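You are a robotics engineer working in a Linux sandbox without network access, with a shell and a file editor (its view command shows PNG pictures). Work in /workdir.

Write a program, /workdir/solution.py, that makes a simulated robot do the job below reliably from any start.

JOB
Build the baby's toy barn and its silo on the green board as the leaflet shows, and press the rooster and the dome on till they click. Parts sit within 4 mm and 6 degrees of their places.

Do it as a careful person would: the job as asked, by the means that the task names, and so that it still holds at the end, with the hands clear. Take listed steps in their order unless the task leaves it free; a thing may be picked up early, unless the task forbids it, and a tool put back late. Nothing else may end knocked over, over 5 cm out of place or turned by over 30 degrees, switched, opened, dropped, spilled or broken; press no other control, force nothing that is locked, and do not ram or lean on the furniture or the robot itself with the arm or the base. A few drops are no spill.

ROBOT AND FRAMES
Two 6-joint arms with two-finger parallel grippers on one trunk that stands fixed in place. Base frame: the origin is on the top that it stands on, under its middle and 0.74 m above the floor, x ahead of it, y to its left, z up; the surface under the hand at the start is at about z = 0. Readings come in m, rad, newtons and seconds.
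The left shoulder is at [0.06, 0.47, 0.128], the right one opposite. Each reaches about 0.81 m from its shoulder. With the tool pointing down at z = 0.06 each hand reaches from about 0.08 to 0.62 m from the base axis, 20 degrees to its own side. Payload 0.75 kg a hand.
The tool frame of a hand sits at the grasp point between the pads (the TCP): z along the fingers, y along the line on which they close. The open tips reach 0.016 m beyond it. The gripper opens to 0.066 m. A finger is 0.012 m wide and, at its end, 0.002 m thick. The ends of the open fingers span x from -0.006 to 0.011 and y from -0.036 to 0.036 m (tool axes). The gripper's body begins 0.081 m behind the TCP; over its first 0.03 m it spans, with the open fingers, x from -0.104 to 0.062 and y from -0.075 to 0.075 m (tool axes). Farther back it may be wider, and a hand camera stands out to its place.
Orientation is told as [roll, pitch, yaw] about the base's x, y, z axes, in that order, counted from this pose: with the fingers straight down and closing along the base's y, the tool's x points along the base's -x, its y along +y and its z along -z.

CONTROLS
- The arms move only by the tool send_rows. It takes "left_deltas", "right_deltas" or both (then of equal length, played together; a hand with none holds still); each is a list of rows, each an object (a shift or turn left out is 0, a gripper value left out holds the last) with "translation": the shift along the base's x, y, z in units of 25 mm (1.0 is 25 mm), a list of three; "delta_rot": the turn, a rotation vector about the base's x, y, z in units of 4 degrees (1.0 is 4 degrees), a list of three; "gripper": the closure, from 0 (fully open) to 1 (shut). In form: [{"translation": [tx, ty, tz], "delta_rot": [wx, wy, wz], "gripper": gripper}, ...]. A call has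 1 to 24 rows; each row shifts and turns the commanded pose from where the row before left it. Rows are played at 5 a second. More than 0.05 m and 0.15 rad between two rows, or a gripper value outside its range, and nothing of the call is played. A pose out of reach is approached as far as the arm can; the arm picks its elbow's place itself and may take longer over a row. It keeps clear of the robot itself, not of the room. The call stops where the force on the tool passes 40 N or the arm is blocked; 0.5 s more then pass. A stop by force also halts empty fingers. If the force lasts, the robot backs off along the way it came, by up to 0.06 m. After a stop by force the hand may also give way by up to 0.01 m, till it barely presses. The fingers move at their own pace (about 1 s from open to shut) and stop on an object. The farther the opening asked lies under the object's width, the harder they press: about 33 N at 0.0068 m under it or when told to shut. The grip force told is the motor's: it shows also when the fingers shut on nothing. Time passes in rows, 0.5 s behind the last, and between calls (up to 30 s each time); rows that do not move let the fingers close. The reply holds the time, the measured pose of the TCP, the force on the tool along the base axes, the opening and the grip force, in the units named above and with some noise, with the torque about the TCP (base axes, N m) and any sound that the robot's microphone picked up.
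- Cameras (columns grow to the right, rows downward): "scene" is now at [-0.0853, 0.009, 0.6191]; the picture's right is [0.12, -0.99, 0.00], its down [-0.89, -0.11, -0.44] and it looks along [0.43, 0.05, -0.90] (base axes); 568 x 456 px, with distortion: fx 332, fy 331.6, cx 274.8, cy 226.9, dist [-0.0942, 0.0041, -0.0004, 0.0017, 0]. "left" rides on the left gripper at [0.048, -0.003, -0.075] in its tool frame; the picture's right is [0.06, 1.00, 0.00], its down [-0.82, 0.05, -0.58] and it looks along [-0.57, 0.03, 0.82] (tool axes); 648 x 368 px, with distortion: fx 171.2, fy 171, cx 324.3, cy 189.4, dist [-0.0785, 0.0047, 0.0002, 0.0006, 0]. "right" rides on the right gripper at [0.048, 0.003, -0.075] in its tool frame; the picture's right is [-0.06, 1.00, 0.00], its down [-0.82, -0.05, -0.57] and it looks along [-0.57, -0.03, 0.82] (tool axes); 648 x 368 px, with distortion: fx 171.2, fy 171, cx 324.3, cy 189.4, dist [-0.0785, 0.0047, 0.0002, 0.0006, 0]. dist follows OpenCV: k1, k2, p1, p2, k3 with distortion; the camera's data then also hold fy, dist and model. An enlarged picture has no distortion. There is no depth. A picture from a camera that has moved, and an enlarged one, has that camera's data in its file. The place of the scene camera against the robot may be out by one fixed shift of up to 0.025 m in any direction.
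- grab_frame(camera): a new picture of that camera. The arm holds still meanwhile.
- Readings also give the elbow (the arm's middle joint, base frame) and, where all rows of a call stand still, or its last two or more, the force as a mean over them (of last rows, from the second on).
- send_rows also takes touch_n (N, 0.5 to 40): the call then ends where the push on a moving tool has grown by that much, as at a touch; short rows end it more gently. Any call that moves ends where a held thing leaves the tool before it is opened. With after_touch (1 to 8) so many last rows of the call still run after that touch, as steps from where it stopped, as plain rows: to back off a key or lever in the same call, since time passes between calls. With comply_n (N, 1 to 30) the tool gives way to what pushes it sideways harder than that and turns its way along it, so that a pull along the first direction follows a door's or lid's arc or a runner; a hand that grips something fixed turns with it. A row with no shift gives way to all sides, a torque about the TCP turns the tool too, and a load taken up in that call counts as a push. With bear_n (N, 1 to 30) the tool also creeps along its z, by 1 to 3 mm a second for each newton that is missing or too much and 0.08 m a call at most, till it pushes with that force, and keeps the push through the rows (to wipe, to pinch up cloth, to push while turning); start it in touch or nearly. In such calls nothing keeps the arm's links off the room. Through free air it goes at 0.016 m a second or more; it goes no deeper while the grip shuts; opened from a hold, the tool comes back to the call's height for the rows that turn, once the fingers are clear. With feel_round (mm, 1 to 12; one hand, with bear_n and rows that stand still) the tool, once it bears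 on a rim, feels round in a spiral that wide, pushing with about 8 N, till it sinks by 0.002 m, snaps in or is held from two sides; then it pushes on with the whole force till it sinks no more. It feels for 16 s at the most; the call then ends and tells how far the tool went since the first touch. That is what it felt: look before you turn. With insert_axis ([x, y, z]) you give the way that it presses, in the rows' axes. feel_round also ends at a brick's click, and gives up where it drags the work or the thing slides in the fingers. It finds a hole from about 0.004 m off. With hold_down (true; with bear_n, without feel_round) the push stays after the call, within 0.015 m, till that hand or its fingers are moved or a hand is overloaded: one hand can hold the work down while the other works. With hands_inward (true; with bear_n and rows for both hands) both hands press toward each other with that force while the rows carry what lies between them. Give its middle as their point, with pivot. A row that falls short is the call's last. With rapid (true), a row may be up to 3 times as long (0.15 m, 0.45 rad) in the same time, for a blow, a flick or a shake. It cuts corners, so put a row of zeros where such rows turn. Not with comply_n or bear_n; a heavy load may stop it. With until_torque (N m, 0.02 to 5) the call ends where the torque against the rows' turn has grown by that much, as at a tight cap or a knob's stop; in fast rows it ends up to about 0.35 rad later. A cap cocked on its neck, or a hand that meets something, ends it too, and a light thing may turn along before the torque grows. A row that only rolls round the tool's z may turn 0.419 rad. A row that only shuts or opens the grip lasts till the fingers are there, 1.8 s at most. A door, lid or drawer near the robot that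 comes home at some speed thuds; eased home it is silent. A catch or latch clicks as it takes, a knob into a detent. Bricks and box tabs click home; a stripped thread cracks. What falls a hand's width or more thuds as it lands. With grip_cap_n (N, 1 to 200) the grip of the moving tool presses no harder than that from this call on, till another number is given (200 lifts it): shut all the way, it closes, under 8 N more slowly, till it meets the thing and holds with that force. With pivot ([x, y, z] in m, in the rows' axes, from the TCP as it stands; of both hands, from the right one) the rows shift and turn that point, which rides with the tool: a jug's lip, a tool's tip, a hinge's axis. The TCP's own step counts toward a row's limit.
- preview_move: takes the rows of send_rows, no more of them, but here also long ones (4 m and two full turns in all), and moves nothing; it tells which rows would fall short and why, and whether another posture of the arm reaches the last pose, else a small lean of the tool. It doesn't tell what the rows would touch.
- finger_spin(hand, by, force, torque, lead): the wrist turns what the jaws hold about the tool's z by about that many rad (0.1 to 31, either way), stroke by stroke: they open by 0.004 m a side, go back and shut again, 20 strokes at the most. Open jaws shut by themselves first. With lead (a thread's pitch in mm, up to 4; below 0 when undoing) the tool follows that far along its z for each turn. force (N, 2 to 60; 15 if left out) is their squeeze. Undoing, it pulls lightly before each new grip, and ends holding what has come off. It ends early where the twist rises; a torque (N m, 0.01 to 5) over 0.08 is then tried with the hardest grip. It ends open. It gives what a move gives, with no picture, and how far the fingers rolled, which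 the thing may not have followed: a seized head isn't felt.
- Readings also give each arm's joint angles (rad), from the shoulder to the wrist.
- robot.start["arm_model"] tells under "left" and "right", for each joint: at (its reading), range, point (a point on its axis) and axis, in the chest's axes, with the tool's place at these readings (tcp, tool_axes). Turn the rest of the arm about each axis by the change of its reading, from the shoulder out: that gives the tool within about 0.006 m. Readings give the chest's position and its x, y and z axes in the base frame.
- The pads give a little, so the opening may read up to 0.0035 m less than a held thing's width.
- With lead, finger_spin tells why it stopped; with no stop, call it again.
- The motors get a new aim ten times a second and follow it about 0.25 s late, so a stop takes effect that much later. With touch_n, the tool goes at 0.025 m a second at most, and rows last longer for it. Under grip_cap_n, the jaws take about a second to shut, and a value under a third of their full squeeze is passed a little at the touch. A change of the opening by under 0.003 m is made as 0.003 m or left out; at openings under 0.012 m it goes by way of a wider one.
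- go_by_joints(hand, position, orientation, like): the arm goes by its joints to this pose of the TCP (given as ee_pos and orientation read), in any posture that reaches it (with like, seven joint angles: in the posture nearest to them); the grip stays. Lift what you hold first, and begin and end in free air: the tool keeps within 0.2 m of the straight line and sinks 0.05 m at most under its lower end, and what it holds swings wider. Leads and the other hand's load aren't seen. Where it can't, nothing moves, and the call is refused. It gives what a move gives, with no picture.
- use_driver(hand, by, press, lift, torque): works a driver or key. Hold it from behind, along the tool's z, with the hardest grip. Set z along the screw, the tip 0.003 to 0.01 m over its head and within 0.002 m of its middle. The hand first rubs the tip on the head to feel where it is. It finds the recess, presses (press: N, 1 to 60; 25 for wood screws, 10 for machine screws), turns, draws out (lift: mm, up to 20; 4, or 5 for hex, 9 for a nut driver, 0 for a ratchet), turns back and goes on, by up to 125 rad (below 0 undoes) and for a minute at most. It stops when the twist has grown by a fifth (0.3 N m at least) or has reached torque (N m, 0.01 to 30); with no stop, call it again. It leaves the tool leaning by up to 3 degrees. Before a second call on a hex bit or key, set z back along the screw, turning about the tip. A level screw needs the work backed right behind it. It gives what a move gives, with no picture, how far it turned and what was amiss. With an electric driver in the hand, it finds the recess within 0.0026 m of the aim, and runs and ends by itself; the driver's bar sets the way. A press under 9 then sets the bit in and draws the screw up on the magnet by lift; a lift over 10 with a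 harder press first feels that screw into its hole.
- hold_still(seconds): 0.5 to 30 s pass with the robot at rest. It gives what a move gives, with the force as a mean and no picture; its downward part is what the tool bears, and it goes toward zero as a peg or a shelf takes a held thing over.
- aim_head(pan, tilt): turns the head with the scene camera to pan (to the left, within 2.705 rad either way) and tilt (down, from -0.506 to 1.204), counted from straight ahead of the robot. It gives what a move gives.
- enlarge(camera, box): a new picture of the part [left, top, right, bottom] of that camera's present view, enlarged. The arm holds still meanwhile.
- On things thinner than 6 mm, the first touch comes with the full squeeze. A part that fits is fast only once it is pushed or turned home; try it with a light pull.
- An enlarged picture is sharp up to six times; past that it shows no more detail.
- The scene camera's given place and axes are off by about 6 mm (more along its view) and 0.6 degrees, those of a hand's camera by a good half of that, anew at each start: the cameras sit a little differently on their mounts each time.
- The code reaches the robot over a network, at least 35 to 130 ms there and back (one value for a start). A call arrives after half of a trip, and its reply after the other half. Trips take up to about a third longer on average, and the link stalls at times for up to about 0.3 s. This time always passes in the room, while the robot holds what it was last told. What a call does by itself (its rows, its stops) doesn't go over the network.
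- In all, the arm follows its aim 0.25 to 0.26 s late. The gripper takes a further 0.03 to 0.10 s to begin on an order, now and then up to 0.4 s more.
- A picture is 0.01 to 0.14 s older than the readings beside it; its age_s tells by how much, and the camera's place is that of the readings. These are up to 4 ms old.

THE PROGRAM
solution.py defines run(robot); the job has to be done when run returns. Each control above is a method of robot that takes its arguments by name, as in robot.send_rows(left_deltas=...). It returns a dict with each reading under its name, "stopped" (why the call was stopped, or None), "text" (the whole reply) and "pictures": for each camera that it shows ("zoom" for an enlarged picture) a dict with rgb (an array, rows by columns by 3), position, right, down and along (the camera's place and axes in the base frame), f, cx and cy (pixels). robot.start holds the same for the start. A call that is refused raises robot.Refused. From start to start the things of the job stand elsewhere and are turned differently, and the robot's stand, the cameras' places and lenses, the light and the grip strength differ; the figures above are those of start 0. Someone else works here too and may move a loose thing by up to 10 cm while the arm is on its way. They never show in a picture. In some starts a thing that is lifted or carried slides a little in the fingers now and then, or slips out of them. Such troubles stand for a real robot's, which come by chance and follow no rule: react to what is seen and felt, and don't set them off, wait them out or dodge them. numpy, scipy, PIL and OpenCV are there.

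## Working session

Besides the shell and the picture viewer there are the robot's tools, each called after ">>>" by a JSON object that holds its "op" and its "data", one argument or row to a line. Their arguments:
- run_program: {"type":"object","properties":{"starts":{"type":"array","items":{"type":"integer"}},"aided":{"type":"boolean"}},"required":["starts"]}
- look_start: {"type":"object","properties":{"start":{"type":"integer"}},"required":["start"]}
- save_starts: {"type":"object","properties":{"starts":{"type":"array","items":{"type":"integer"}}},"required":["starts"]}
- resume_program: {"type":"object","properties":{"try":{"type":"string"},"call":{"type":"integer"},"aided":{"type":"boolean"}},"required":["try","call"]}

Start 0 reads:
t: 0.0
left_ee_pos: [0.3695, 0.3492, 0.2601]
left_orientation: [0.007, 0.009, -0.002]
left_contact_force: [0.4, -0.1, -1.1]
left_ft_torque: [0.04, -0.01, 0.0]
left_width: 0.0661
left_grip_force: 0.1
left_joint angles: [0.374, -0.079, 0.0, 1.557, -0.003, 1.676, 0.372]
left_elbow: [0.0931, 0.4571, 0.432]
right_ee_pos: [0.2897, -0.0159, 0.2171]
right_orientation: [-0.012, 0.005, 0.002]
right_contact_force: [-0.3, -0.2, -0.5]
right_ft_torque: [0.02, 0.01, -0.01]
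right_width: 0.0661
right_grip_force: 0.1
right_joint angles: [1.103, 0.616, 0.0, 0.691, 0.0, 1.848, 1.1]
right_elbow: [0.1598, -0.272, 0.338]
chest position: [0.0001, 0.0002, 0.1281]
chest axes: [[1.0, -0.0002, 0.0], [0.0002, 1.0, 0.0], [0.0, 0.0, 1.0]]
head pan, tilt: [0.119, 1.121]
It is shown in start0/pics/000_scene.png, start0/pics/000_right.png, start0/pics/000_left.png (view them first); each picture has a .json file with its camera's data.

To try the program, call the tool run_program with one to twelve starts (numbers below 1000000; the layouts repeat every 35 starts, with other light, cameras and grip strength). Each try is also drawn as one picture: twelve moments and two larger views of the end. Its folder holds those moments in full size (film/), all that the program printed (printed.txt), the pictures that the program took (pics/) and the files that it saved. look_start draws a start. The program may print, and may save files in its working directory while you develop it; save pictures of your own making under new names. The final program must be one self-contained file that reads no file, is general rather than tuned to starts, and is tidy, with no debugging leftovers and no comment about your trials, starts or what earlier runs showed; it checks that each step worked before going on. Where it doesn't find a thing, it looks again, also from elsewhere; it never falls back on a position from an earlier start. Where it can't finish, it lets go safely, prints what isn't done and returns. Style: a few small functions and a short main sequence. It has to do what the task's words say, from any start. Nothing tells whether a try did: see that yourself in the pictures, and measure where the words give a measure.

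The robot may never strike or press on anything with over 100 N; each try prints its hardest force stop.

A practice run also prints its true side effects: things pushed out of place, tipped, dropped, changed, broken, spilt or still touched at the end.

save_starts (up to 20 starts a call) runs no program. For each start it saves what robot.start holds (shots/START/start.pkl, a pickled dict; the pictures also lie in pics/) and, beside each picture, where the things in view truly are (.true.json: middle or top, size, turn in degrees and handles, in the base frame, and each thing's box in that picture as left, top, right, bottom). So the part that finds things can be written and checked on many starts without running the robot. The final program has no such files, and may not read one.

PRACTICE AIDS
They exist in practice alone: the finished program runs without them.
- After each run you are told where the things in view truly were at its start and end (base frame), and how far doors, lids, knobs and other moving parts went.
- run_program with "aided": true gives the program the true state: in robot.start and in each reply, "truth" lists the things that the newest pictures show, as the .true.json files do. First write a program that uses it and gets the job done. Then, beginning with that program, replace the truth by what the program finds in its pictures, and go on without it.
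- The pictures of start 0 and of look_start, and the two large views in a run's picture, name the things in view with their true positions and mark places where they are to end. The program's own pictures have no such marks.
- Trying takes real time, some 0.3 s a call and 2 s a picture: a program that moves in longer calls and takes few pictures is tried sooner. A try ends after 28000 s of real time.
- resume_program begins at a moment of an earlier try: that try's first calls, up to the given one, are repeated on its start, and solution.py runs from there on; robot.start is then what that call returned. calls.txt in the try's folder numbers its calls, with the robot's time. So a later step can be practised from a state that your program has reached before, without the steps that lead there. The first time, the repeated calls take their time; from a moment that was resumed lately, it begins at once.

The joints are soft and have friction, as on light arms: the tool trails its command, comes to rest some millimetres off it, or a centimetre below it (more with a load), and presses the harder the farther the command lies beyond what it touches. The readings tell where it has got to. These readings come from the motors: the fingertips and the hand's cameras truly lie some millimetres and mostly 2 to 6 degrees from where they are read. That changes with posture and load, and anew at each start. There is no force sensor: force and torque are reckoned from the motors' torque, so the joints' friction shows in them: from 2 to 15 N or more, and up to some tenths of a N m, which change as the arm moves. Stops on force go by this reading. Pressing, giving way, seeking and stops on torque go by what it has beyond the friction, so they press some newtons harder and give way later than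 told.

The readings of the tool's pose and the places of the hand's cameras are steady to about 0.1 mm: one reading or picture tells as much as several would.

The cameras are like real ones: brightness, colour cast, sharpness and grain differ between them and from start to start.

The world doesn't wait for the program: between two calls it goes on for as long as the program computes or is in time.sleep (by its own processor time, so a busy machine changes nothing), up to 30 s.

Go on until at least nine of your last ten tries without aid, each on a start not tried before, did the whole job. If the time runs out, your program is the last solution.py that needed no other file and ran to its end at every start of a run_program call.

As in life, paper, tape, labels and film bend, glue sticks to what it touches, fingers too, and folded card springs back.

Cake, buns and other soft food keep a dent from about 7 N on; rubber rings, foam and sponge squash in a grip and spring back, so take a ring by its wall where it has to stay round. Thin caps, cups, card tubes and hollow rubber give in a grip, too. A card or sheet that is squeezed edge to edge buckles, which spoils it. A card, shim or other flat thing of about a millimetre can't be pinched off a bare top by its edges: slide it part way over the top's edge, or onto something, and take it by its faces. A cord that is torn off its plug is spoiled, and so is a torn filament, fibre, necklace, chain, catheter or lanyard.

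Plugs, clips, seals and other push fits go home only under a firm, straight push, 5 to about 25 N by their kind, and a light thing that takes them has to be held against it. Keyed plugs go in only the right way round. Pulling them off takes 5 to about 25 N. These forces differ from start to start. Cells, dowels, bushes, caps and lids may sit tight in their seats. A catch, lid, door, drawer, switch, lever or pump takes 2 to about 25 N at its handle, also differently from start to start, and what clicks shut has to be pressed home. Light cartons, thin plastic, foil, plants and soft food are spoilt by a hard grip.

```bash
cd /workdir; ls -laR . | head -50; cat start0/pics/*.json; nproc; free -g; python3 -c "import cv2, scipy, numpy; print(cv2.__version__, scipy.__version__, numpy.__version__)"; pip list 2>/dev/null | head -80
```

```text
.:
total 16
drwxr-xr-x  4 agent agent 4096 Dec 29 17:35 .
drwxr-xr-x 22 root  root  4096 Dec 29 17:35 ..
drwxr-xr-x  2 agent agent 4096 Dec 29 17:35 pics
drwxr-xr-x  3 agent agent 4096 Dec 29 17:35 start0

./pics:
total 8
drwxr-xr-x 2 agent agent 4096 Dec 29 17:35 .
drwxr-xr-x 4 agent agent 4096 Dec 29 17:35 ..

./start0:
total 12
drwxr-xr-x 3 agent agent 4096 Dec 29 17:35 .
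drwxr-xr-x 4 agent agent 4096 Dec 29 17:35 ..
drwxr-xr-x 2 agent agent 4096 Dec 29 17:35 pics

./start0/pics:
total 1128
drwxr-xr-x 2 agent agent   4096 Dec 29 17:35 .
drwxr-xr-x 3 agent agent   4096 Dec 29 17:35 ..
-rw-r--r-- 1 agent agent    274 Jan  1  1970 000_left.json
-rw-r--r-- 1 agent agent 338853 Jan  1  1970 000_left.png
-rw-r--r-- 1 agent agent    277 Jan  1  1970 000_right.json
-rw-r--r-- 1 agent agent 371931 Jan  1  1970 000_right.png
-rw-r--r-- 1 agent agent    273 Jan  1  1970 000_scene.json
-rw-r--r-- 1 agent agent 419387 Jan  1  1970 000_scene.png
{"position": [0.3214, 0.3455, 0.3364], "right": [-0.0584, 0.9982, 0.0083], "down": [0.8213, 0.0433, 0.5689], "along": [0.5675, 0.04, -0.8224], "f": 171.2, "cx": 324.3, "cy": 189.4, "fy": 171.0, "dist": [-0.0785, 0.0047, 0.0002, 0.0006, 0], "model": "radial", "age_s": 0.086}{"position": [0.2421, -0.0125, 0.2913], "right": [0.0587, 0.9982, -0.0112], "down": [0.8198, -0.0418, 0.5712], "along": [0.5697, -0.0426, -0.8208], "f": 171.2, "cx": 324.3, "cy": 189.4, "fy": 171.0, "dist": [-0.0785, 0.0047, 0.0002, 0.0006, 0], "model": "radial", "age_s": 0.1}{"position": [-0.0853, 0.009, 0.6191], "right": [0.1189, -0.9929, 0.0], "down": [-0.8936, -0.107, -0.4358], "along": [0.4328, 0.0518, -0.9], "f": 332.0, "cx": 274.8, "cy": 226.9, "fy": 331.6, "dist": [-0.0942, 0.0041, -0.0004, 0.0017, 0], "model": "radial", "age_s": 0.084}2
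               total        used        free      shared  buff/cache   available
Mem:               3           0           3           0           0           3
Swap:              0           0           0
4.12.0 1.16.1 2.3.5
```

View /workdir/start0/pics/000_scene.png

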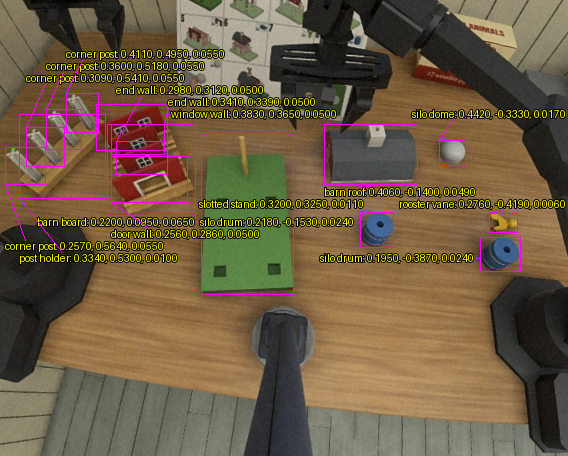

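View /workdir/start0/pics/000_right.png

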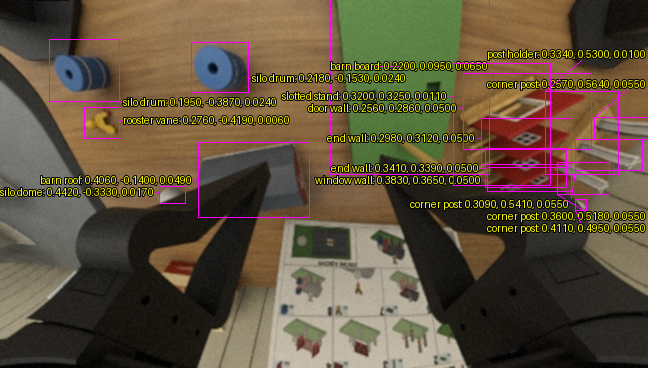

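View /workdir/start0/pics/000_left.png

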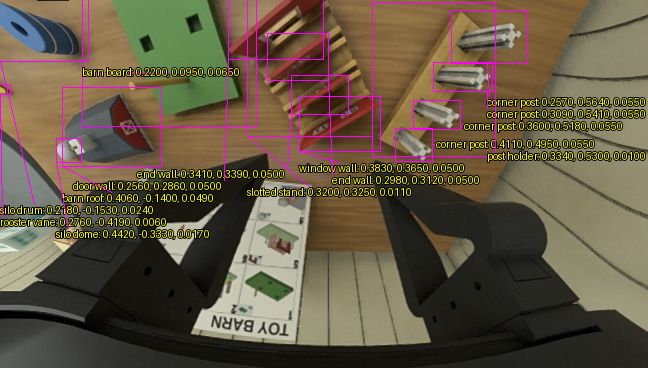

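>>> {"op": "save_starts", "data": {
  "starts": [0,1,2,3,4,5,6,7,8,9,10,11,12,13,14,15,16,17,18,19]
}}

```text
shots/0: start.pkl, pics/000_scene.true.json, pics/000_right.true.json, pics/000_left.true.json
shots/1: start.pkl, pics/000_scene.true.json, pics/000_right.true.json, pics/000_left.true.json
shots/2: start.pkl, pics/000_scene.true.json, pics/000_right.true.json, pics/000_left.true.json
shots/3: start.pkl, pics/000_scene.true.json, pics/000_right.true.json, pics/000_left.true.json
shots/4: start.pkl, pics/000_scene.true.json, pics/000_right.true.json, pics/000_left.true.json
shots/5: start.pkl, pics/000_scene.true.json, pics/000_right.true.json, pics/000_left.true.json
shots/6: start.pkl, pics/000_scene.true.json, pics/000_right.true.json, pics/000_left.true.json
shots/7: start.pkl, pics/000_scene.true.json, pics/000_right.true.json, pics/000_left.true.json
shots/8: start.pkl, pics/000_scene.true.json, pics/000_right.true.json, pics/000_left.true.json
shots/9: start.pkl, pics/000_scene.true.json, pics/000_right.true.json, pics/000_left.true.json
shots/10: start.pkl, pics/000_scene.true.json, pics/000_right.true.json, pics/000_left.true.json
shots/11: start.pkl, pics/000_scene.true.json, pics/000_right.true.json, pics/000_left.true.json
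shots/12: start.pkl, pics/000_scene.true.json, pics/000_right.true.json, pics/000_left.true.json
shots/13: start.pkl, pics/000_scene.true.json, pics/000_right.true.json, pics/000_left.true.json
shots/14: start.pkl, pics/000_scene.true.json, pics/000_right.true.json, pics/000_left.true.json
shots/15: start.pkl, pics/000_scene.true.json, pics/000_right.true.json, pics/000_left.true.json
shots/16: start.pkl, pics/000_scene.true.json, pics/000_right.true.json, pics/000_left.true.json
shots/17: start.pkl, pics/000_scene.true.json, pics/000_right.true.json, pics/000_left.true.json
shots/18: start.pkl, pics/000_scene.true.json, pics/000_right.true.json, pics/000_left.true.json
shots/19: start.pkl, pics/000_scene.true.json, pics/000_right.true.json, pics/000_left.true.json
```

>>> {"op": "look_start", "data": {
  "start": 1
}}

```text
t: 0.0
left_ee_pos: [0.289, 0.021, 0.217]
left_orientation: [0.014, 0.007, -0.002]
left_contact_force: [-0.4, 0.4, 0.2]
left_ft_torque: [-0.01, 0.03, -0.01]
left_width: 0.0659
left_grip_force: 0.0
left_joint angles: [1.098, 0.588, 0.0, 0.742, 0.002, 1.829, 1.098]
left_elbow: [0.158, 0.2779, 0.3449]
right_ee_pos: [0.396, -0.4696, 0.2102]
right_orientation: [-0.002, 0.007, 0.005]
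right_contact_force: [0.6, 0.0, -0.5]
right_ft_torque: [0.01, 0.05, 0.04]
right_width: 0.0659
right_grip_force: 0.0
right_joint angles: [0.002, -0.07, 0.0, 1.714, -0.002, 1.506, -0.003]
right_elbow: [0.0979, -0.47, 0.4308]
chest position: [-0.0001, -0.0, 0.1279]
chest axes: [[1.0, 0.0, 0.0], [0.0, 1.0, 0.0], [0.0, 0.0, 1.0]]
head pan, tilt: [-0.124, 0.949]
pictures: runs/002_start1/pics/000_scene.png, runs/002_start1/pics/000_right.png, runs/002_start1/pics/000_left.png
```

```bash
cd /workdir; ls -R shots/0; cat shots/0/pics/000_scene.true.json; python3 -c "
import pickle
d=pickle.load(open('shots/0/start.pkl','rb'))
for k,v in d.items():
    if k=='pictures':
        for c,p in v.items(): print(c,{a:(b.shape if a=='rgb' else b) for a,b in p.items()})
    else: print(k,':',v)
"
```

```text
shots/0:
pics
start.pkl

shots/0/pics:
000_left.json
000_left.png
000_left.true.json
000_right.json
000_right.png
000_right.true.json
000_scene.json
000_scene.png
000_scene.true.json
{"time_s": 0.0, "things": [{"name": "barn board", "centre": [0.22, 0.095, 0.065], "size": [0.29, 0.16, 0.13], "yaw": 10.0, "tilt": 0, "foot_top_z": [0.0, 0.13], "box": [201, 135, 293, 294]}, {"name": "window wall", "centre": [0.383, 0.365, 0.05], "size": [0.129, 0.006, 0.084], "yaw": -58.0, "tilt": 0, "foot_top_z": [0.008, 0.092], "box": [96, 104, 167, 150]}, {"name": "end wall", "centre": [0.341, 0.339, 0.05], "size": [0.085, 0.006, 0.084], "yaw": -58.0, "tilt": 0, "foot_top_z": [0.008, 0.092], "box": [111, 124, 164, 154]}, {"name": "end wall", "centre": [0.298, 0.312, 0.05], "size": [0.085, 0.006, 0.084], "yaw": -58.0, "tilt": 0, "foot_top_z": [0.008, 0.092], "box": [116, 141, 167, 174]}, {"name": "door wall", "centre": [0.256, 0.286, 0.05], "size": [0.129, 0.006, 0.084], "yaw": -58.0, "tilt": 0, "foot_top_z":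 [0.008, 0.092], "box": [111, 156, 187, 202]}, {"name": "corner post", "centre": [0.257, 0.564, 0.055], "size": [0.02, 0.02, 0.099], "yaw": -114.0, "tilt": 0, "foot_top_z": [0.005, 0.104], "box": [5, 147, 45, 184]}, {"name": "corner post", "centre": [0.309, 0.541, 0.055], "size": [0.02, 0.02, 0.099], "yaw": -114.0, "tilt": 0, "foot_top_z": [0.005, 0.104], "box": [26, 127, 64, 166]}, {"name": "corner post", "centre": [0.36, 0.518, 0.055], "size": [0.02, 0.02, 0.099], "yaw": -114.0, "tilt": 0, "foot_top_z": [0.005, 0.104], "box": [46, 109, 81, 149]}, {"name": "corner post", "centre": [0.411, 0.495, 0.055], "size": [0.02, 0.02, 0.099], "yaw": -114.0, "tilt": 0, "foot_top_z": [0.005, 0.104], "box": [66, 93, 98, 132]}, {"name": "barn roof", "centre": [0.406, -0.14, 0.049], "size": [0.174, 0.13, 0.097], "yaw": -81.0, "tilt": 0, "foot_top_z": [0.0, 0.097], "box": [324, 124, 417, 184]}, {"name": "silo drum", "centre": [0.218, -0.153, 0.024], "size": [0.05, 0.05, 0.048], "yaw": 71.0, "tilt": 0, "foot_top_z": [0.0, 0.048], "box": [360, 212, 393, 247]}, {"name": "silo drum", "centre": [0.195, -0.387, 0.024], "size": [0.05, 0.05, 0.048], "yaw": -135.0, "tilt": 0, "foot_top_z": [0.0, 0.048], "box": [480, 237, 520, 271]}, {"name": "rooster vane", "centre": [0.276, -0.419, 0.006], "size": [0.044, 0.018, 0.052], "yaw": -176.0, "tilt": 100, "foot_top_z": [-0.007, 0.02], "box": [489, 213, 517, 232]}, {"name": "silo dome", "centre": [0.442, -0.333, 0.017], "size": [0.052, 0.052, 0.034], "yaw": -119.0, "tilt": 0, "foot_top_z": [0.0, 0.034], "box": [439, 140, 465, 165]}, {"name": "slotted stand", "centre": [0.32, 0.325, 0.011], "size": [0.14, 0.194, 0.022], "yaw": -58.0, "tilt": 0, "foot_top_z": [0.0, 0.022], "box": [107, 124, 195, 215]}, {"name": "post holder", "centre": [0.334, 0.53, 0.01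], "size": [0.07, 0.22, 0.019], "yaw": -114.0, "tilt": 0, "foot_top_z": [0.0, 0.019], "box": [19, 114, 105, 198]}]}stopped : None
text : t: 0.0
left_ee_pos: [0.3695, 0.3492, 0.2601]
left_orientation: [0.007, 0.009, -0.002]
left_contact_force: [0.4, -0.1, -1.1]
left_ft_torque: [0.04, -0.01, 0.0]
left_width: 0.0661
left_grip_force: 0.1
left_joint angles: [0.374, -0.079, 0.0, 1.557, -0.003, 1.676, 0.372]
left_elbow: [0.0931, 0.4571, 0.432]
right_ee_pos: [0.2897, -0.0159, 0.2171]
right_orientation: [-0.012, 0.005, 0.002]
right_contact_force: [-0.3, -0.2, -0.5]
right_ft_torque: [0.02, 0.01, -0.01]
right_width: 0.0661
right_grip_force: 0.1
right_joint angles: [1.103, 0.616, 0.0, 0.691, 0.0, 1.848, 1.1]
right_elbow: [0.1598, -0.272, 0.338]
chest position: [0.0001, 0.0002, 0.1281]
chest axes: [[1.0, -0.0002, 0.0], [0.0002, 1.0, 0.0], [0.0, 0.0, 1.0]]
head pan, tilt: [0.119, 1.121]
t : 0.0
left_ee_pos : [0.3695, 0.3492, 0.2601]
left_orientation : [0.007, 0.009, -0.002]
left_contact_force : [0.4, -0.1, -1.1]
left_ft_torque : [0.04, -0.01, 0.0]
left_width : 0.0661
left_grip_force : 0.1
left_joint angles : [0.374, -0.079, 0.0, 1.557, -0.003, 1.676, 0.372]
left_elbow : [0.0931, 0.4571, 0.432]
right_ee_pos : [0.2897, -0.0159, 0.2171]
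right_orientation : [-0.012, 0.005, 0.002]
right_contact_force : [-0.3, -0.2, -0.5]
right_ft_torque : [0.02, 0.01, -0.01]
right_width : 0.0661
right_grip_force : 0.1
right_joint angles : [1.103, 0.616, 0.0, 0.691, 0.0, 1.848, 1.1]
right_elbow : [0.1598, -0.272, 0.338]
chest position : [0.0001, 0.0002, 0.1281]
chest axes : [[1.0, -0.0002, 0.0], [0.0002, 1.0, 0.0], [0.0, 0.0, 1.0]]
head pan, tilt : [0.119, 1.121]
scene {'position': array([-0.0853,  0.009 ,  0.6191]), 'right': array([ 0.1189, -0.9929,  0.    ]), 'down': array([-0.8936, -0.107 , -0.4358]), 'along': array([ 0.4328,  0.0518, -0.9   ]), 'f': 332.0, 'cx': 274.8, 'cy': 226.9, 'fy': 331.6, 'dist': array([-0.0942,  0.0041, -0.0004,  0.0017,  0.    ]), 'model': 'radial', 'age_s': 0.084, 'rgb': (456, 568, 3)}
right {'position': array([ 0.2421, -0.0125,  0.2913]), 'right': array([ 0.0587,  0.9982, -0.0112]), 'down': array([ 0.8198, -0.0418,  0.5712]), 'along': array([ 0.5697, -0.0426, -0.8208]), 'f': 171.2, 'cx': 324.3, 'cy': 189.4, 'fy': 171.0, 'dist': array([-0.0785,  0.0047,  0.0002,  0.0006,  0.    ]), 'model': 'radial', 'age_s': 0.1, 'rgb': (368, 648, 3)}
left {'position': array([0.3214, 0.3455, 0.3364]), 'right': array([-0.0584,  0.9982,  0.0083]), 'down': array([0.8213, 0.0433, 0.5689]), 'along': array([ 0.5675,  0.04  , -0.8224]), 'f': 171.2, 'cx': 324.3, 'cy': 189.4, 'fy': 171.0, 'dist': array([-0.0785,  0.0047,  0.0002,  0.0006,  0.    ]), 'model': 'radial', 'age_s': 0.086, 'rgb': (368, 648, 3)}
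arm_model : {'left': {'at': [0.37367, -0.07924, 0.0, 1.55631, -0.00279, 1.67569, 0.37176], 'range': [[-3.05433, 3.05433], [-1.81514, 1.22173], [0.0, 0.0], [0.03491, 3.10669], [-3.05433, 3.05433], [-1.8326, 2.19911], [-3.05433, 3.05433]], 'point': [[0.06, 0.47, -0.048], [0.06, 0.47, 0.0], [0.06, 0.47, 0.0], [0.0931, 0.457, 0.3038], [0.2785, 0.3843, 0.3225], [0.3712, 0.348, 0.3319], [0.3702, 0.3487, 0.2271]], 'axis': [[0.0, 0.0, -1.0], [0.365, 0.931, 0.0], [0.0, 0.0, 0.0], [0.365, 0.931, 0.0], [-0.9269, 0.3634, -0.0935], [0.3648, 0.9311, 0.0028], [0.0094, -0.0067, 0.9999]], 'slides': [False, False, False, False, False, False, False], 'tcp': [0.3694, 0.3493, 0.1321], 'tool_axes': [[-1.0, 0.0007, 0.0086], [0.0008, 1.0, 0.0067], [-0.0086, 0.0067, -0.9999]]}, 'right': {'at': [1.10218, 0.6161, 0.0, 0.69115, 0.00035, 1.84813, 1.09956], 'range': [[-3.05433, 3.05433], [-1.81514, 1.22173], [0.0, 0.0], [0.03491, 3.10669], [-3.05433, 3.05433], [-1.8326, 2.19911], [-3.05433, 3.05433]], 'point': [[0.06, -0.47, -0.048], [0.06, -0.47, 0.0], [0.06, -0.47, 0.0], [0.1602, -0.272, 0.2105], [0.2474, -0.0997, 0.2626], [0.291, -0.0136, 0.2886], [0.2903, -0.0148, 0.1839]], 'axis': [[0.0, 0.0, 1.0], [-0.8922, 0.4516, 0.0], [0.0, 0.0, 0.0], [-0.8922, 0.4516, 0.0], [0.436, 0.8614, 0.2605], [-0.8923, 0.4515, 0.0004], [-0.0065, -0.012, -0.9999]], 'slides': [False, False, False, False, False, False, False], 'tcp': [0.2898, -0.016, 0.0889], 'tool_axes': [[-1.0, -0.002, 0.0057], [-0.002, 0.9999, -0.012], [-0.0057, -0.012, -0.9999]]}}
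```

View /workdir/runs/002_start1/pics/000_scene.png

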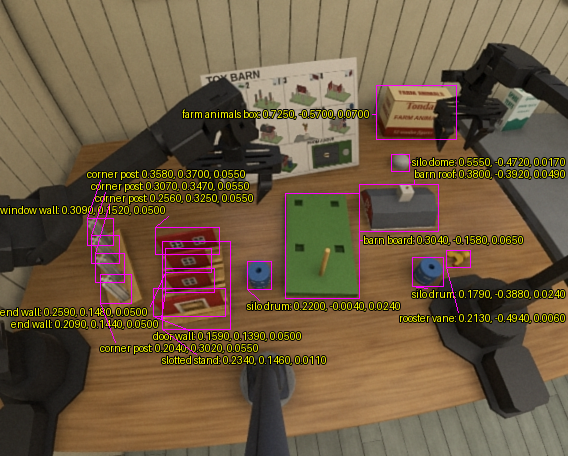

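>>> {"op": "save_starts", "data": {
  "starts": [20,21,22,23,24,25,26,27,28,29,30,31,32,33,34]
}}

```text
shots/20: start.pkl, pics/000_scene.true.json, pics/000_right.true.json, pics/000_left.true.json
shots/21: start.pkl, pics/000_scene.true.json, pics/000_right.true.json, pics/000_left.true.json
shots/22: start.pkl, pics/000_scene.true.json, pics/000_right.true.json, pics/000_left.true.json
shots/23: start.pkl, pics/000_scene.true.json, pics/000_right.true.json, pics/000_left.true.json
shots/24: start.pkl, pics/000_scene.true.json, pics/000_right.true.json, pics/000_left.true.json
shots/25: start.pkl, pics/000_scene.true.json, pics/000_right.true.json, pics/000_left.true.json
shots/26: start.pkl, pics/000_scene.true.json, pics/000_right.true.json, pics/000_left.true.json
shots/27: start.pkl, pics/000_scene.true.json, pics/000_right.true.json, pics/000_left.true.json
shots/28: start.pkl, pics/000_scene.true.json, pics/000_right.true.json, pics/000_left.true.json
shots/29: start.pkl, pics/000_scene.true.json, pics/000_right.true.json, pics/000_left.true.json
shots/30: start.pkl, pics/000_scene.true.json, pics/000_right.true.json, pics/000_left.true.json
shots/31: start.pkl, pics/000_scene.true.json, pics/000_right.true.json, pics/000_left.true.json
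shots/32: start.pkl, pics/000_scene.true.json, pics/000_right.true.json, pics/000_left.true.json
shots/33: start.pkl, pics/000_scene.true.json, pics/000_right.true.json, pics/000_left.true.json
shots/34: start.pkl, pics/000_scene.true.json, pics/000_right.true.json, pics/000_left.true.json
```

```bash
cd /workdir; mkdir -p dev view; cat > dev/sheet.py <<'E'
import pickle, numpy as np, cv2, sys
for part in range(3):
    ims=[]
    for s in range(part*12,part*12+12):
        try:
            d=pickle.load(open(f'shots/{s}/start.pkl','rb'))
            im=d['pictures']['scene']['rgb'].copy()
        except Exception as e:
            im=np.zeros((456,568,3),np.uint8)
        im=cv2.resize(im,(500,400))
        cv2.putText(im,str(s),(5,25),0,0.9,(255,255,0),2)
        ims.append(im)
    sheet=np.vstack([np.hstack(ims[i:i+4]) for i in range(0,12,4)])
    cv2.imwrite(f'view/sheet{part}.jpg',sheet[...,::-1])
E
python3 dev/sheet.py
python3 - <<'E'
import json,pickle
for s in range(35):
    th={}
    for c in ['scene','left','right']:
        for t in json.load(open(f'/workdir/shots/{s}/pics/000_{c}.true.json'))['things']:
            th[(t['name'],tuple(t['centre']))]=t
    d=pickle.load(open(f'/workdir/shots/{s}/start.pkl','rb'))
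    print(s, d['pictures']['scene']['rgb'].shape, d['pictures']['scene']['f'], d['pictures']['left']['rgb'].shape,d['pictures']['left']['f'], d['pictures']['scene']['position'])
    print('   ',' | '.join(f"{t['name']} {t['centre'][0]:.2f},{t['centre'][1]:.2f} y{t['yaw']:.0f}"+(f" t{t['tilt']}" if t['tilt'] else '') for t in th.values() if t['name'] not in('corner post','end wall','window wall')))
E
```

```text
0 (456, 568, 3) 332.0 (368, 648, 3) 171.2 [-0.0853  0.009   0.6191]
    barn board 0.22,0.10 y10 | door wall 0.26,0.29 y-58 | barn roof 0.41,-0.14 y-81 | silo drum 0.22,-0.15 y71 | silo drum 0.20,-0.39 y-135 | rooster vane 0.28,-0.42 y-176 t100 | silo dome 0.44,-0.33 y-119 | slotted stand 0.32,0.33 y-58 | post holder 0.33,0.53 y-114
1 (456, 568, 3) 291.3 (368, 648, 3) 171.2 [-0.07   -0.0112  0.6332]
    barn board 0.30,-0.16 y171 | door wall 0.16,0.14 y-85 | barn roof 0.38,-0.39 y-94 | silo drum 0.22,-0.00 y-130 | silo drum 0.18,-0.39 y-167 | rooster vane 0.21,-0.49 y-166 t100 | silo dome 0.56,-0.47 y41 | slotted stand 0.23,0.15 y-85 | farm animals box 0.72,-0.57 y-97
2 (456, 568, 3) 344.0 (368, 648, 3) 171.2 [-0.077  -0.0091  0.6261]
    barn board 0.26,-0.02 y179 | door wall 0.30,0.17 y-93 | barn roof 0.44,-0.38 y-133 | silo drum 0.20,-0.27 y41 | silo drum 0.27,-0.49 y158 | rooster vane 0.36,-0.16 y119 t100 | silo dome 0.35,-0.58 y-95 | slotted stand 0.38,0.17 y-93 | post holder 0.37,0.35 y-108
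3 (456, 568, 3) 341.3 (368, 648, 3) 171.2 [-0.071   0.0145  0.6328]
    barn board 0.28,0.12 y-37 | door wall 0.31,0.38 y-89 | barn roof 0.34,-0.16 y-162 | silo drum 0.16,-0.25 y-175 | silo drum 0.55,-0.24 y-9 | rooster vane 0.14,-0.09 y-177 t100 | silo dome 0.30,-0.38 y-14 | slotted stand 0.39,0.38 y-89 | farm animals box 0.72,-0.37 y-97
4 (456, 568, 3) 326.9 (368, 648, 3) 171.2 [-0.0818 -0.0038  0.6216]
    barn board 0.30,-0.04 y2 | door wall 0.14,0.18 y-65 | barn roof 0.37,-0.24 y-77 | silo drum 0.20,-0.19 y22 | silo drum 0.15,-0.36 y-1 | rooster vane 0.23,-0.28 y-39 t100 | silo dome 0.42,-0.44 y-53 | slotted stand 0.21,0.21 y-65 | post holder 0.46,0.37 y-121
5 (456, 568, 3) 292.2 (368, 648, 3) 171.2 [-0.0863  0.0094  0.6184]
    barn board 0.30,0.13 y86 | door wall 0.31,0.39 y-96 | barn roof 0.43,-0.18 y100 | silo drum 0.16,-0.00 y159 | silo drum 0.09,-0.18 y30 | rooster vane 0.24,-0.34 y-35 t100 | silo dome 0.10,-0.32 y59 | slotted stand 0.38,0.38 y-96 | barn leaflet 0.63,0.13 y-90
6 (456, 568, 3) 309.4 (368, 648, 3) 171.2 [-0.0821 -0.0197  0.6233]
    barn board 0.23,-0.07 y-28 | door wall 0.17,0.17 y-85 | barn roof 0.43,-0.37 y-127 | silo drum 0.24,-0.46 y-72 | silo drum 0.04,-0.28 y-13 | rooster vane 0.23,-0.37 y51 t100 | silo dome 0.18,-0.62 y64 | slotted stand 0.24,0.18 y-85 | barn leaflet 0.56,-0.01 y-80
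7 (456, 568, 3) 326.6 (368, 648, 3) 171.2 [-0.075   0.0162  0.6291]
    barn board 0.34,0.13 y-93 | door wall 0.28,0.38 y-94 | barn roof 0.32,-0.16 y-94 | silo drum 0.30,-0.38 y-17 | silo drum 0.06,-0.15 y73 | rooster vane 0.09,-0.29 y-153 t100 | silo dome 0.56,-0.30 y-91 | slotted stand 0.35,0.37 y-94 | farm animals box 0.72,-0.37 y-97
8 (456, 568, 3) 304.4 (368, 648, 3) 171.2 [-0.0799 -0.0043  0.6232]
    barn board 0.24,-0.09 y-89 | door wall 0.26,0.18 y-100 | barn roof 0.54,-0.36 y72 | silo drum 0.37,-0.01 y-146 | silo drum 0.38,-0.15 y-150 | rooster vane 0.32,-0.33 y124 t100 | silo dome 0.02,-0.26 y54 | slotted stand 0.34,0.17 y-100 | barn leaflet 0.61,0.01 y-89
9 (456, 568, 3) 292.3 (368, 648, 3) 171.2 [-0.0783 -0.0114  0.6251]
    barn board 0.24,-0.04 y125 | door wall 0.26,0.22 y-85 | barn roof 0.38,-0.33 y-89 | silo drum 0.23,-0.27 y32 | silo drum 0.23,-0.40 y179 | rooster vane 0.49,-0.13 y-13 t100 | silo dome 0.41,-0.52 y46 | slotted stand 0.34,0.23 y-85 | post holder 0.32,0.40 y-74
10 (456, 568, 3) 302.4 (368, 648, 3) 171.2 [-0.0747 -0.0014  0.6278]
    barn board 0.27,0.01 y163 | door wall 0.12,0.23 y-79 | barn roof 0.49,-0.30 y16 | silo drum 0.18,-0.17 y165 | silo drum 0.07,-0.32 y49 | rooster vane 0.32,-0.40 y126 t100 | silo dome 0.22,-0.32 y-43 | slotted stand 0.19,0.24 y-79 | barn leaflet 0.56,0.05 y-95
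11 (456, 568, 3) 297.8 (368, 648, 3) 171.2 [-0.0731  0.0127  0.6303]
    barn board 0.28,0.12 y-40 | door wall 0.20,0.37 y-91 | barn roof 0.34,-0.18 y-99 | silo drum 0.11,-0.25 y-166 | silo drum 0.32,-0.38 y148 | rooster vane 0.22,-0.20 y2 t100 | silo dome 0.48,-0.29 y-41 | slotted stand 0.27,0.37 y-91 | post holder 0.33,0.53 y-96
12 (456, 568, 3) 312.2 (368, 648, 3) 171.2 [-0.0603 -0.0066  0.6445]
    barn board 0.27,-0.12 y-95 | door wall 0.31,0.14 y-98 | barn roof 0.56,-0.45 y0 | silo drum 0.34,-0.38 y-154 | silo drum 0.44,-0.05 y64 | rooster vane 0.40,-0.59 y150 t100 | silo dome 0.23,-0.45 y43 | slotted stand 0.38,0.13 y-98 | barn leaflet 0.65,-0.05 y-82
13 (456, 568, 3) 313.4 (368, 648, 3) 171.2 [-0.0716  0.0181  0.6327]
    barn board 0.25,0.10 y37 | door wall 0.27,0.38 y-90 | barn roof 0.44,-0.33 y-174 | silo drum 0.37,-0.19 y100 | silo drum 0.16,-0.31 y-42 | rooster vane 0.28,-0.35 y-54 t100 | silo dome 0.27,-0.14 y-51 | slotted stand 0.35,0.38 y-90 | barn leaflet 0.62,0.07 y-103
14 (456, 568, 3) 325.8 (368, 648, 3) 171.2 [-0.073  -0.0145  0.6306]
    barn board 0.35,-0.11 y74 | door wall 0.19,0.14 y-87 | barn roof 0.41,-0.39 y97 | silo drum 0.14,-0.09 y108 | silo drum 0.25,-0.53 y109 | rooster vane 0.26,-0.45 y-67 t100 | silo dome 0.39,-0.54 y99 | slotted stand 0.26,0.14 y-87 | barn leaflet 0.64,-0.04 y-85
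15 (456, 568, 3) 334.3 (368, 648, 3) 171.2 [-0.0861  0.016   0.6195]
    barn board 0.25,0.15 y154 | door wall 0.28,0.38 y-89 | barn roof 0.36,-0.19 y-9 | silo drum 0.15,-0.32 y166 | silo drum 0.50,-0.36 y-34 | rooster vane 0.30,-0.37 y92 t100 | silo dome 0.14,-0.06 y169 | slotted stand 0.36,0.38 y-89 | post holder 0.29,0.53 y-98
16 (456, 568, 3) 319.9 (368, 648, 3) 171.2 [-0.0793 -0.0089  0.624 ]
    barn board 0.25,-0.08 y27 | door wall 0.29,0.15 y-86 | barn roof 0.34,-0.36 y83 | silo drum 0.06,-0.31 y-27 | silo drum 0.20,-0.41 y-23 | rooster vane 0.22,-0.29 y103 t100 | silo dome 0.30,-0.54 y-174 | slotted stand 0.37,0.16 y-86 | barn leaflet 0.62,-0.16 y-91
17 (456, 568, 3) 310.2 (368, 648, 3) 171.2 [-0.0811  0.0045  0.6221]
    barn board 0.22,0.11 y-9 | door wall 0.25,0.33 y-95 | barn roof 0.45,-0.34 y140 | silo drum 0.38,-0.08 y94 | silo drum 0.14,-0.18 y-116 | rooster vane 0.27,-0.33 y102 t100 | silo dome 0.13,-0.31 y-69 | slotted stand 0.33,0.32 y-95 | barn leaflet 0.65,0.18 y-86
18 (456, 568, 3) 300.1 (368, 648, 3) 171.2 [-0.0752 -0.0029  0.6273]
    barn board 0.25,0.00 y99 | door wall 0.28,0.28 y-101 | barn roof 0.37,-0.28 y-91 | silo drum 0.52,-0.41 y87 | silo drum 0.46,-0.09 y73 | rooster vane 0.22,-0.39 y-125 t100 | silo dome 0.41,-0.51 y-76 | slotted stand 0.35,0.27 y-101 | barn leaflet 0.64,0.10 y-89
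19 (456, 568, 3) 321.3 (368, 648, 3) 171.2 [-0.0855  0.0096  0.6191]
    barn board 0.24,0.16 y-165 | door wall 0.30,0.38 y-89 | barn roof 0.41,-0.11 y-13 | silo drum 0.23,-0.11 y-6 | silo drum 0.39,-0.42 y49 | rooster vane 0.08,-0.27 y-8 t100 | silo dome 0.56,-0.13 y-175 | slotted stand 0.38,0.38 y-89 | post holder 0.38,0.55 y-80
20 (456, 568, 3) 298.3 (368, 648, 3) 171.2 [-0.0792 -0.0023  0.6238]
    barn board 0.22,0.00 y-13 | door wall 0.25,0.26 y-91 | barn roof 0.39,-0.24 y-93 | silo drum 0.23,-0.21 y106 | silo drum 0.17,-0.32 y-135 | rooster vane 0.31,-0.52 y118 t100 | silo dome 0.30,-0.37 y179 | slotted stand 0.33,0.25 y-91 | barn leaflet 0.60,-0.02 y-86
21 (456, 568, 3) 321.7 (368, 648, 3) 171.2 [-0.0742 -0.0011  0.6283]
    barn board 0.23,0.02 y-78 | door wall 0.27,0.27 y-91 | barn roof 0.37,-0.30 y-77 | silo drum 0.43,-0.05 y61 | silo drum 0.21,-0.22 y150 | rooster vane 0.20,-0.46 y-180 t100 | silo dome 0.42,-0.50 y9 | slotted stand 0.35,0.27 y-91 | barn leaflet 0.61,-0.02 y-97
22 (456, 568, 3) 319.6 (368, 648, 3) 171.2 [-0.0788 -0.013   0.625 ]
    barn board 0.24,-0.12 y-160 | door wall 0.20,0.19 y-122 | barn roof 0.46,-0.39 y-45 | silo drum 0.39,-0.55 y102 | silo drum 0.27,-0.44 y176 | rooster vane 0.31,-0.31 y157 t100 | silo dome 0.20,-0.56 y-91 | slotted stand 0.26,0.15 y-122 | barn leaflet 0.57,0.00 y-89
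23 (456, 568, 3) 290.5 (368, 648, 3) 171.2 [-7.420e-02  4.000e-04  6.283e-01]
    barn board 0.23,0.01 y-104 | door wall 0.21,0.26 y-86 | barn roof 0.38,-0.27 y-90 | silo drum 0.26,-0.27 y170 | silo drum 0.46,-0.10 y-17 | rooster vane 0.24,-0.42 y144 t100 | silo dome 0.56,-0.30 y38 | slotted stand 0.29,0.27 y-86 | barn leaflet 0.65,0.03 y-86
24 (456, 568, 3) 320.0 (368, 648, 3) 171.2 [-0.0717  0.0096  0.6313]
    barn board 0.26,0.08 y-98 | door wall 0.23,0.37 y-85 | barn roof 0.42,-0.18 y-88 | silo drum 0.42,-0.34 y66 | silo drum 0.46,0.05 y157 | rooster vane 0.17,-0.35 y-170 t100 | silo dome 0.28,-0.24 y-101 | slotted stand 0.30,0.38 y-85 | barn leaflet 0.64,0.11 y-86
25 (456, 568, 3) 317.1 (368, 648, 3) 171.2 [-0.087  -0.0123  0.6183]
    barn board 0.25,-0.14 y-3 | door wall 0.19,0.06 y-78 | barn roof 0.39,-0.36 y-96 | silo drum 0.20,-0.55 y3 | silo drum 0.28,-0.56 y52 | rooster vane 0.22,-0.37 y115 t100 | silo dome 0.48,-0.54 y155 | slotted stand 0.26,0.07 y-78 | post holder 0.29,0.34 y-62
26 (456, 568, 3) 333.0 (368, 648, 3) 171.2 [-0.0691 -0.0136  0.6347]
    barn board 0.34,-0.10 y-117 | door wall 0.24,0.16 y-93 | barn roof 0.46,-0.43 y160 | silo drum 0.26,-0.42 y176 | silo drum 0.10,-0.25 y157 | rooster vane 0.14,-0.60 y18 t100 | silo dome 0.40,-0.58 y-92 | slotted stand 0.31,0.16 y-93 | barn leaflet 0.64,-0.02 y-99
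27 (456, 568, 3) 309.5 (368, 648, 3) 171.2 [-0.075   0.007   0.6278]
    barn board 0.23,0.12 y-75 | door wall 0.29,0.38 y-91 | barn roof 0.37,-0.19 y-83 | silo drum 0.45,0.04 y-137 | silo drum 0.06,-0.30 y59 | rooster vane 0.22,-0.36 y76 t100 | silo dome 0.41,-0.36 y-81 | slotted stand 0.37,0.38 y-91 | barn leaflet 0.65,0.08 y-91
28 (456, 568, 3) 297.7 (368, 648, 3) 171.2 [-0.0789  0.0098  0.6245]
    barn board 0.30,-0.04 y-89 | door wall 0.14,0.23 y-85 | barn roof 0.54,-0.27 y-97 | silo drum 0.20,-0.26 y152 | silo drum 0.41,-0.40 y22 | rooster vane 0.11,-0.06 y65 t100 | silo dome 0.06,-0.29 y112 | slotted stand 0.22,0.24 y-85 | barn leaflet 0.57,0.13 y-82
29 (456, 568, 3) 332.6 (368, 648, 3) 171.2 [-0.0728 -0.0034  0.6296]
    barn board 0.24,-0.01 y-90 | door wall 0.24,0.23 y-85 | barn roof 0.39,-0.32 y-90 | silo drum 0.14,-0.22 y-143 | silo drum 0.39,-0.06 y-56 | rooster vane 0.53,-0.24 y92 t100 | silo dome 0.19,-0.32 y-96 | slotted stand 0.31,0.23 y-85 | barn leaflet 0.59,0.05 y-91
30 (456, 568, 3) 348.0 (368, 648, 3) 171.2 [-0.071  -0.0039  0.6316]
    barn board 0.36,0.01 y82 | door wall 0.21,0.28 y-92 | barn roof 0.53,-0.30 y1 | silo drum 0.09,-0.15 y-94 | silo drum 0.28,-0.52 y172 | rooster vane 0.20,-0.24 y80 t100 | silo dome 0.14,-0.36 y15 | slotted stand 0.28,0.27 y-92 | post holder 0.35,0.44 y-116
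31 (456, 568, 3) 298.9 (368, 648, 3) 171.2 [-0.0892 -0.0086  0.6162]
    barn board 0.29,-0.00 y24 | door wall 0.25,0.22 y-86 | barn roof 0.40,-0.24 y-90 | silo drum 0.17,-0.29 y3 | silo drum 0.21,-0.55 y-48 | rooster vane 0.31,-0.51 y93 t100 | silo dome 0.31,-0.38 y-93 | slotted stand 0.33,0.23 y-86 | barn leaflet 0.60,-0.04 y-87
32 (456, 568, 3) 349.9 (368, 648, 3) 171.2 [-0.08    0.0239  0.626 ]
    barn board 0.19,0.17 y-170 | door wall 0.23,0.39 y-89 | barn roof 0.38,-0.17 y-87 | silo drum 0.41,0.15 y80 | silo drum 0.25,-0.25 y-149 | rooster vane 0.52,-0.23 y95 t100 | silo dome 0.22,-0.08 y-85 | slotted stand 0.31,0.39 y-89 | post holder 0.31,0.56 y-87
33 (456, 568, 3) 324.1 (368, 648, 3) 171.2 [-0.0665 -0.0046  0.6365]
    barn board 0.28,-0.05 y24 | door wall 0.24,0.17 y-90 | barn roof 0.40,-0.30 y-90 | silo drum 0.27,-0.47 y-17 | silo drum 0.27,-0.35 y-64 | rooster vane 0.29,-0.25 y104 t100 | silo dome 0.44,-0.50 y-73 | slotted stand 0.32,0.17 y-90 | post holder 0.30,0.36 y-91
34 (456, 568, 3) 298.8 (368, 648, 3) 171.2 [-0.0806 -0.0065  0.6228]
    barn board 0.17,-0.08 y83 | door wall 0.24,0.17 y-82 | barn roof 0.36,-0.48 y1 | silo drum 0.20,-0.41 y56 | silo drum 0.34,-0.17 y116 | rooster vane 0.29,-0.34 y-139 t100 | silo dome 0.52,-0.46 y-140 | slotted stand 0.32,0.18 y-82 | barn leaflet 0.62,-0.15 y-95
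```

```bash
cd /workdir; python3 dev/sheet.py; ls view
```

```text
sheet0.jpg
sheet1.jpg
sheet2.jpg
```

View /workdir/view/sheet0.jpg

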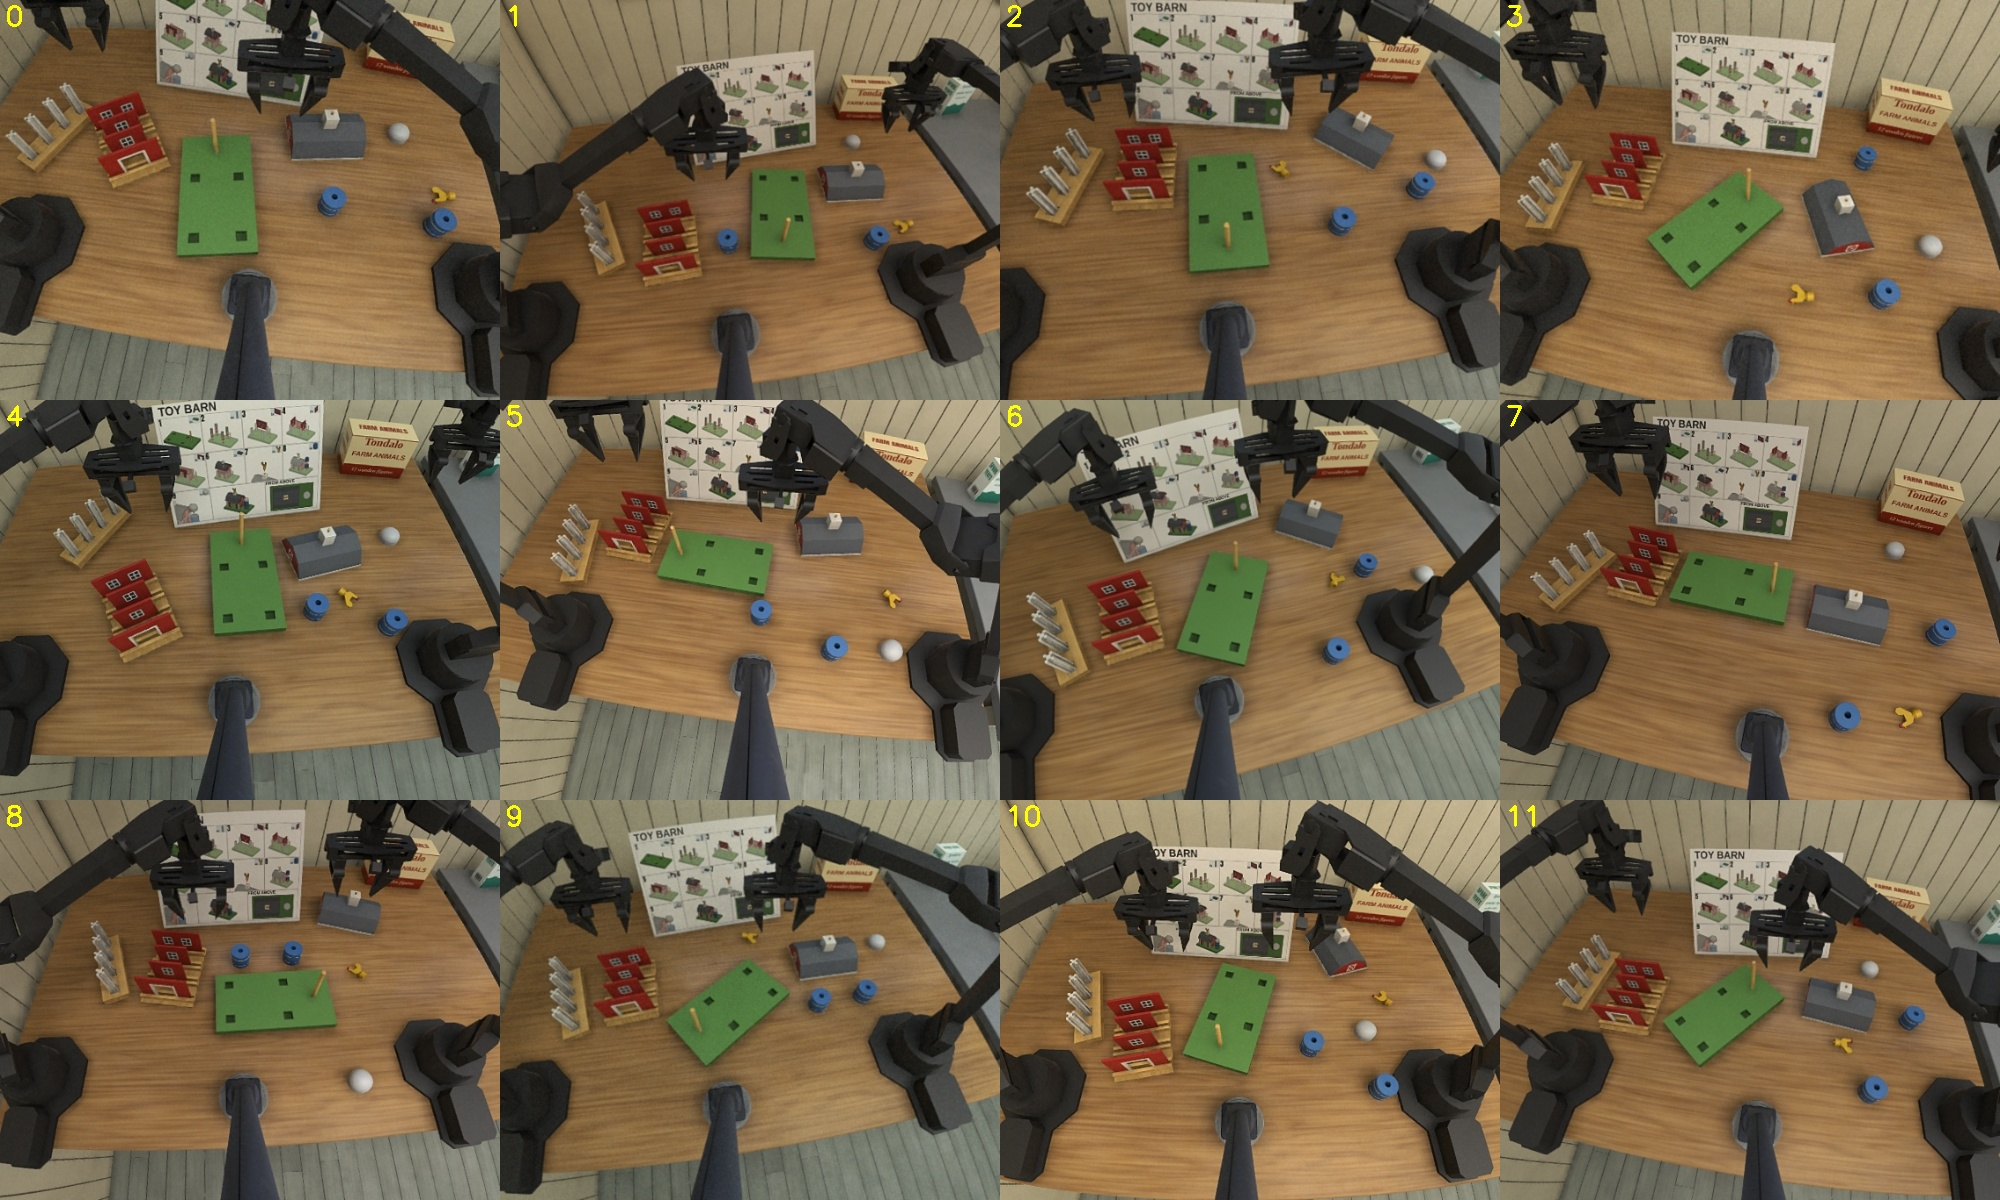

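```bash
cd /workdir; cat > solution.py <<'E'
import numpy as np, cv2, pickle
def run(robot):
    def z(name, cam, box):
        r = robot.enlarge(camera=cam, box=box)
        p = r['pictures']['zoom']
        print(name, p['rgb'].shape, {k: v for k, v in p.items() if k != 'rgb'})
        cv2.imwrite(f'z_{name}.png', p['rgb'][..., ::-1])
        return r
    r = z('leaflet', 'scene', [190, 30, 385, 185])
    print(r['text'])
    print(r.get('truth'))
    z('l1', 'scene', [190, 35, 290, 115])
    z('l2', 'scene', [285, 35, 385, 115])
    z('l3', 'scene', [190, 95, 290, 175])
    z('l4', 'scene', [280, 100, 380, 180])
    z('posts', 'scene', [10, 150, 130, 270])
    z('walls', 'scene', [85, 140, 205, 245])
    z('board', 'scene', [160, 185, 330, 335])
    z('roof', 'scene', [335, 195, 435, 300])
    z('rooster', 'scene', [315, 315, 370, 360])
    z('drum', 'scene', [405, 305, 470, 360])
    z('dome', 'scene', [460, 255, 520, 305])
E
```

```text
(no output)
```

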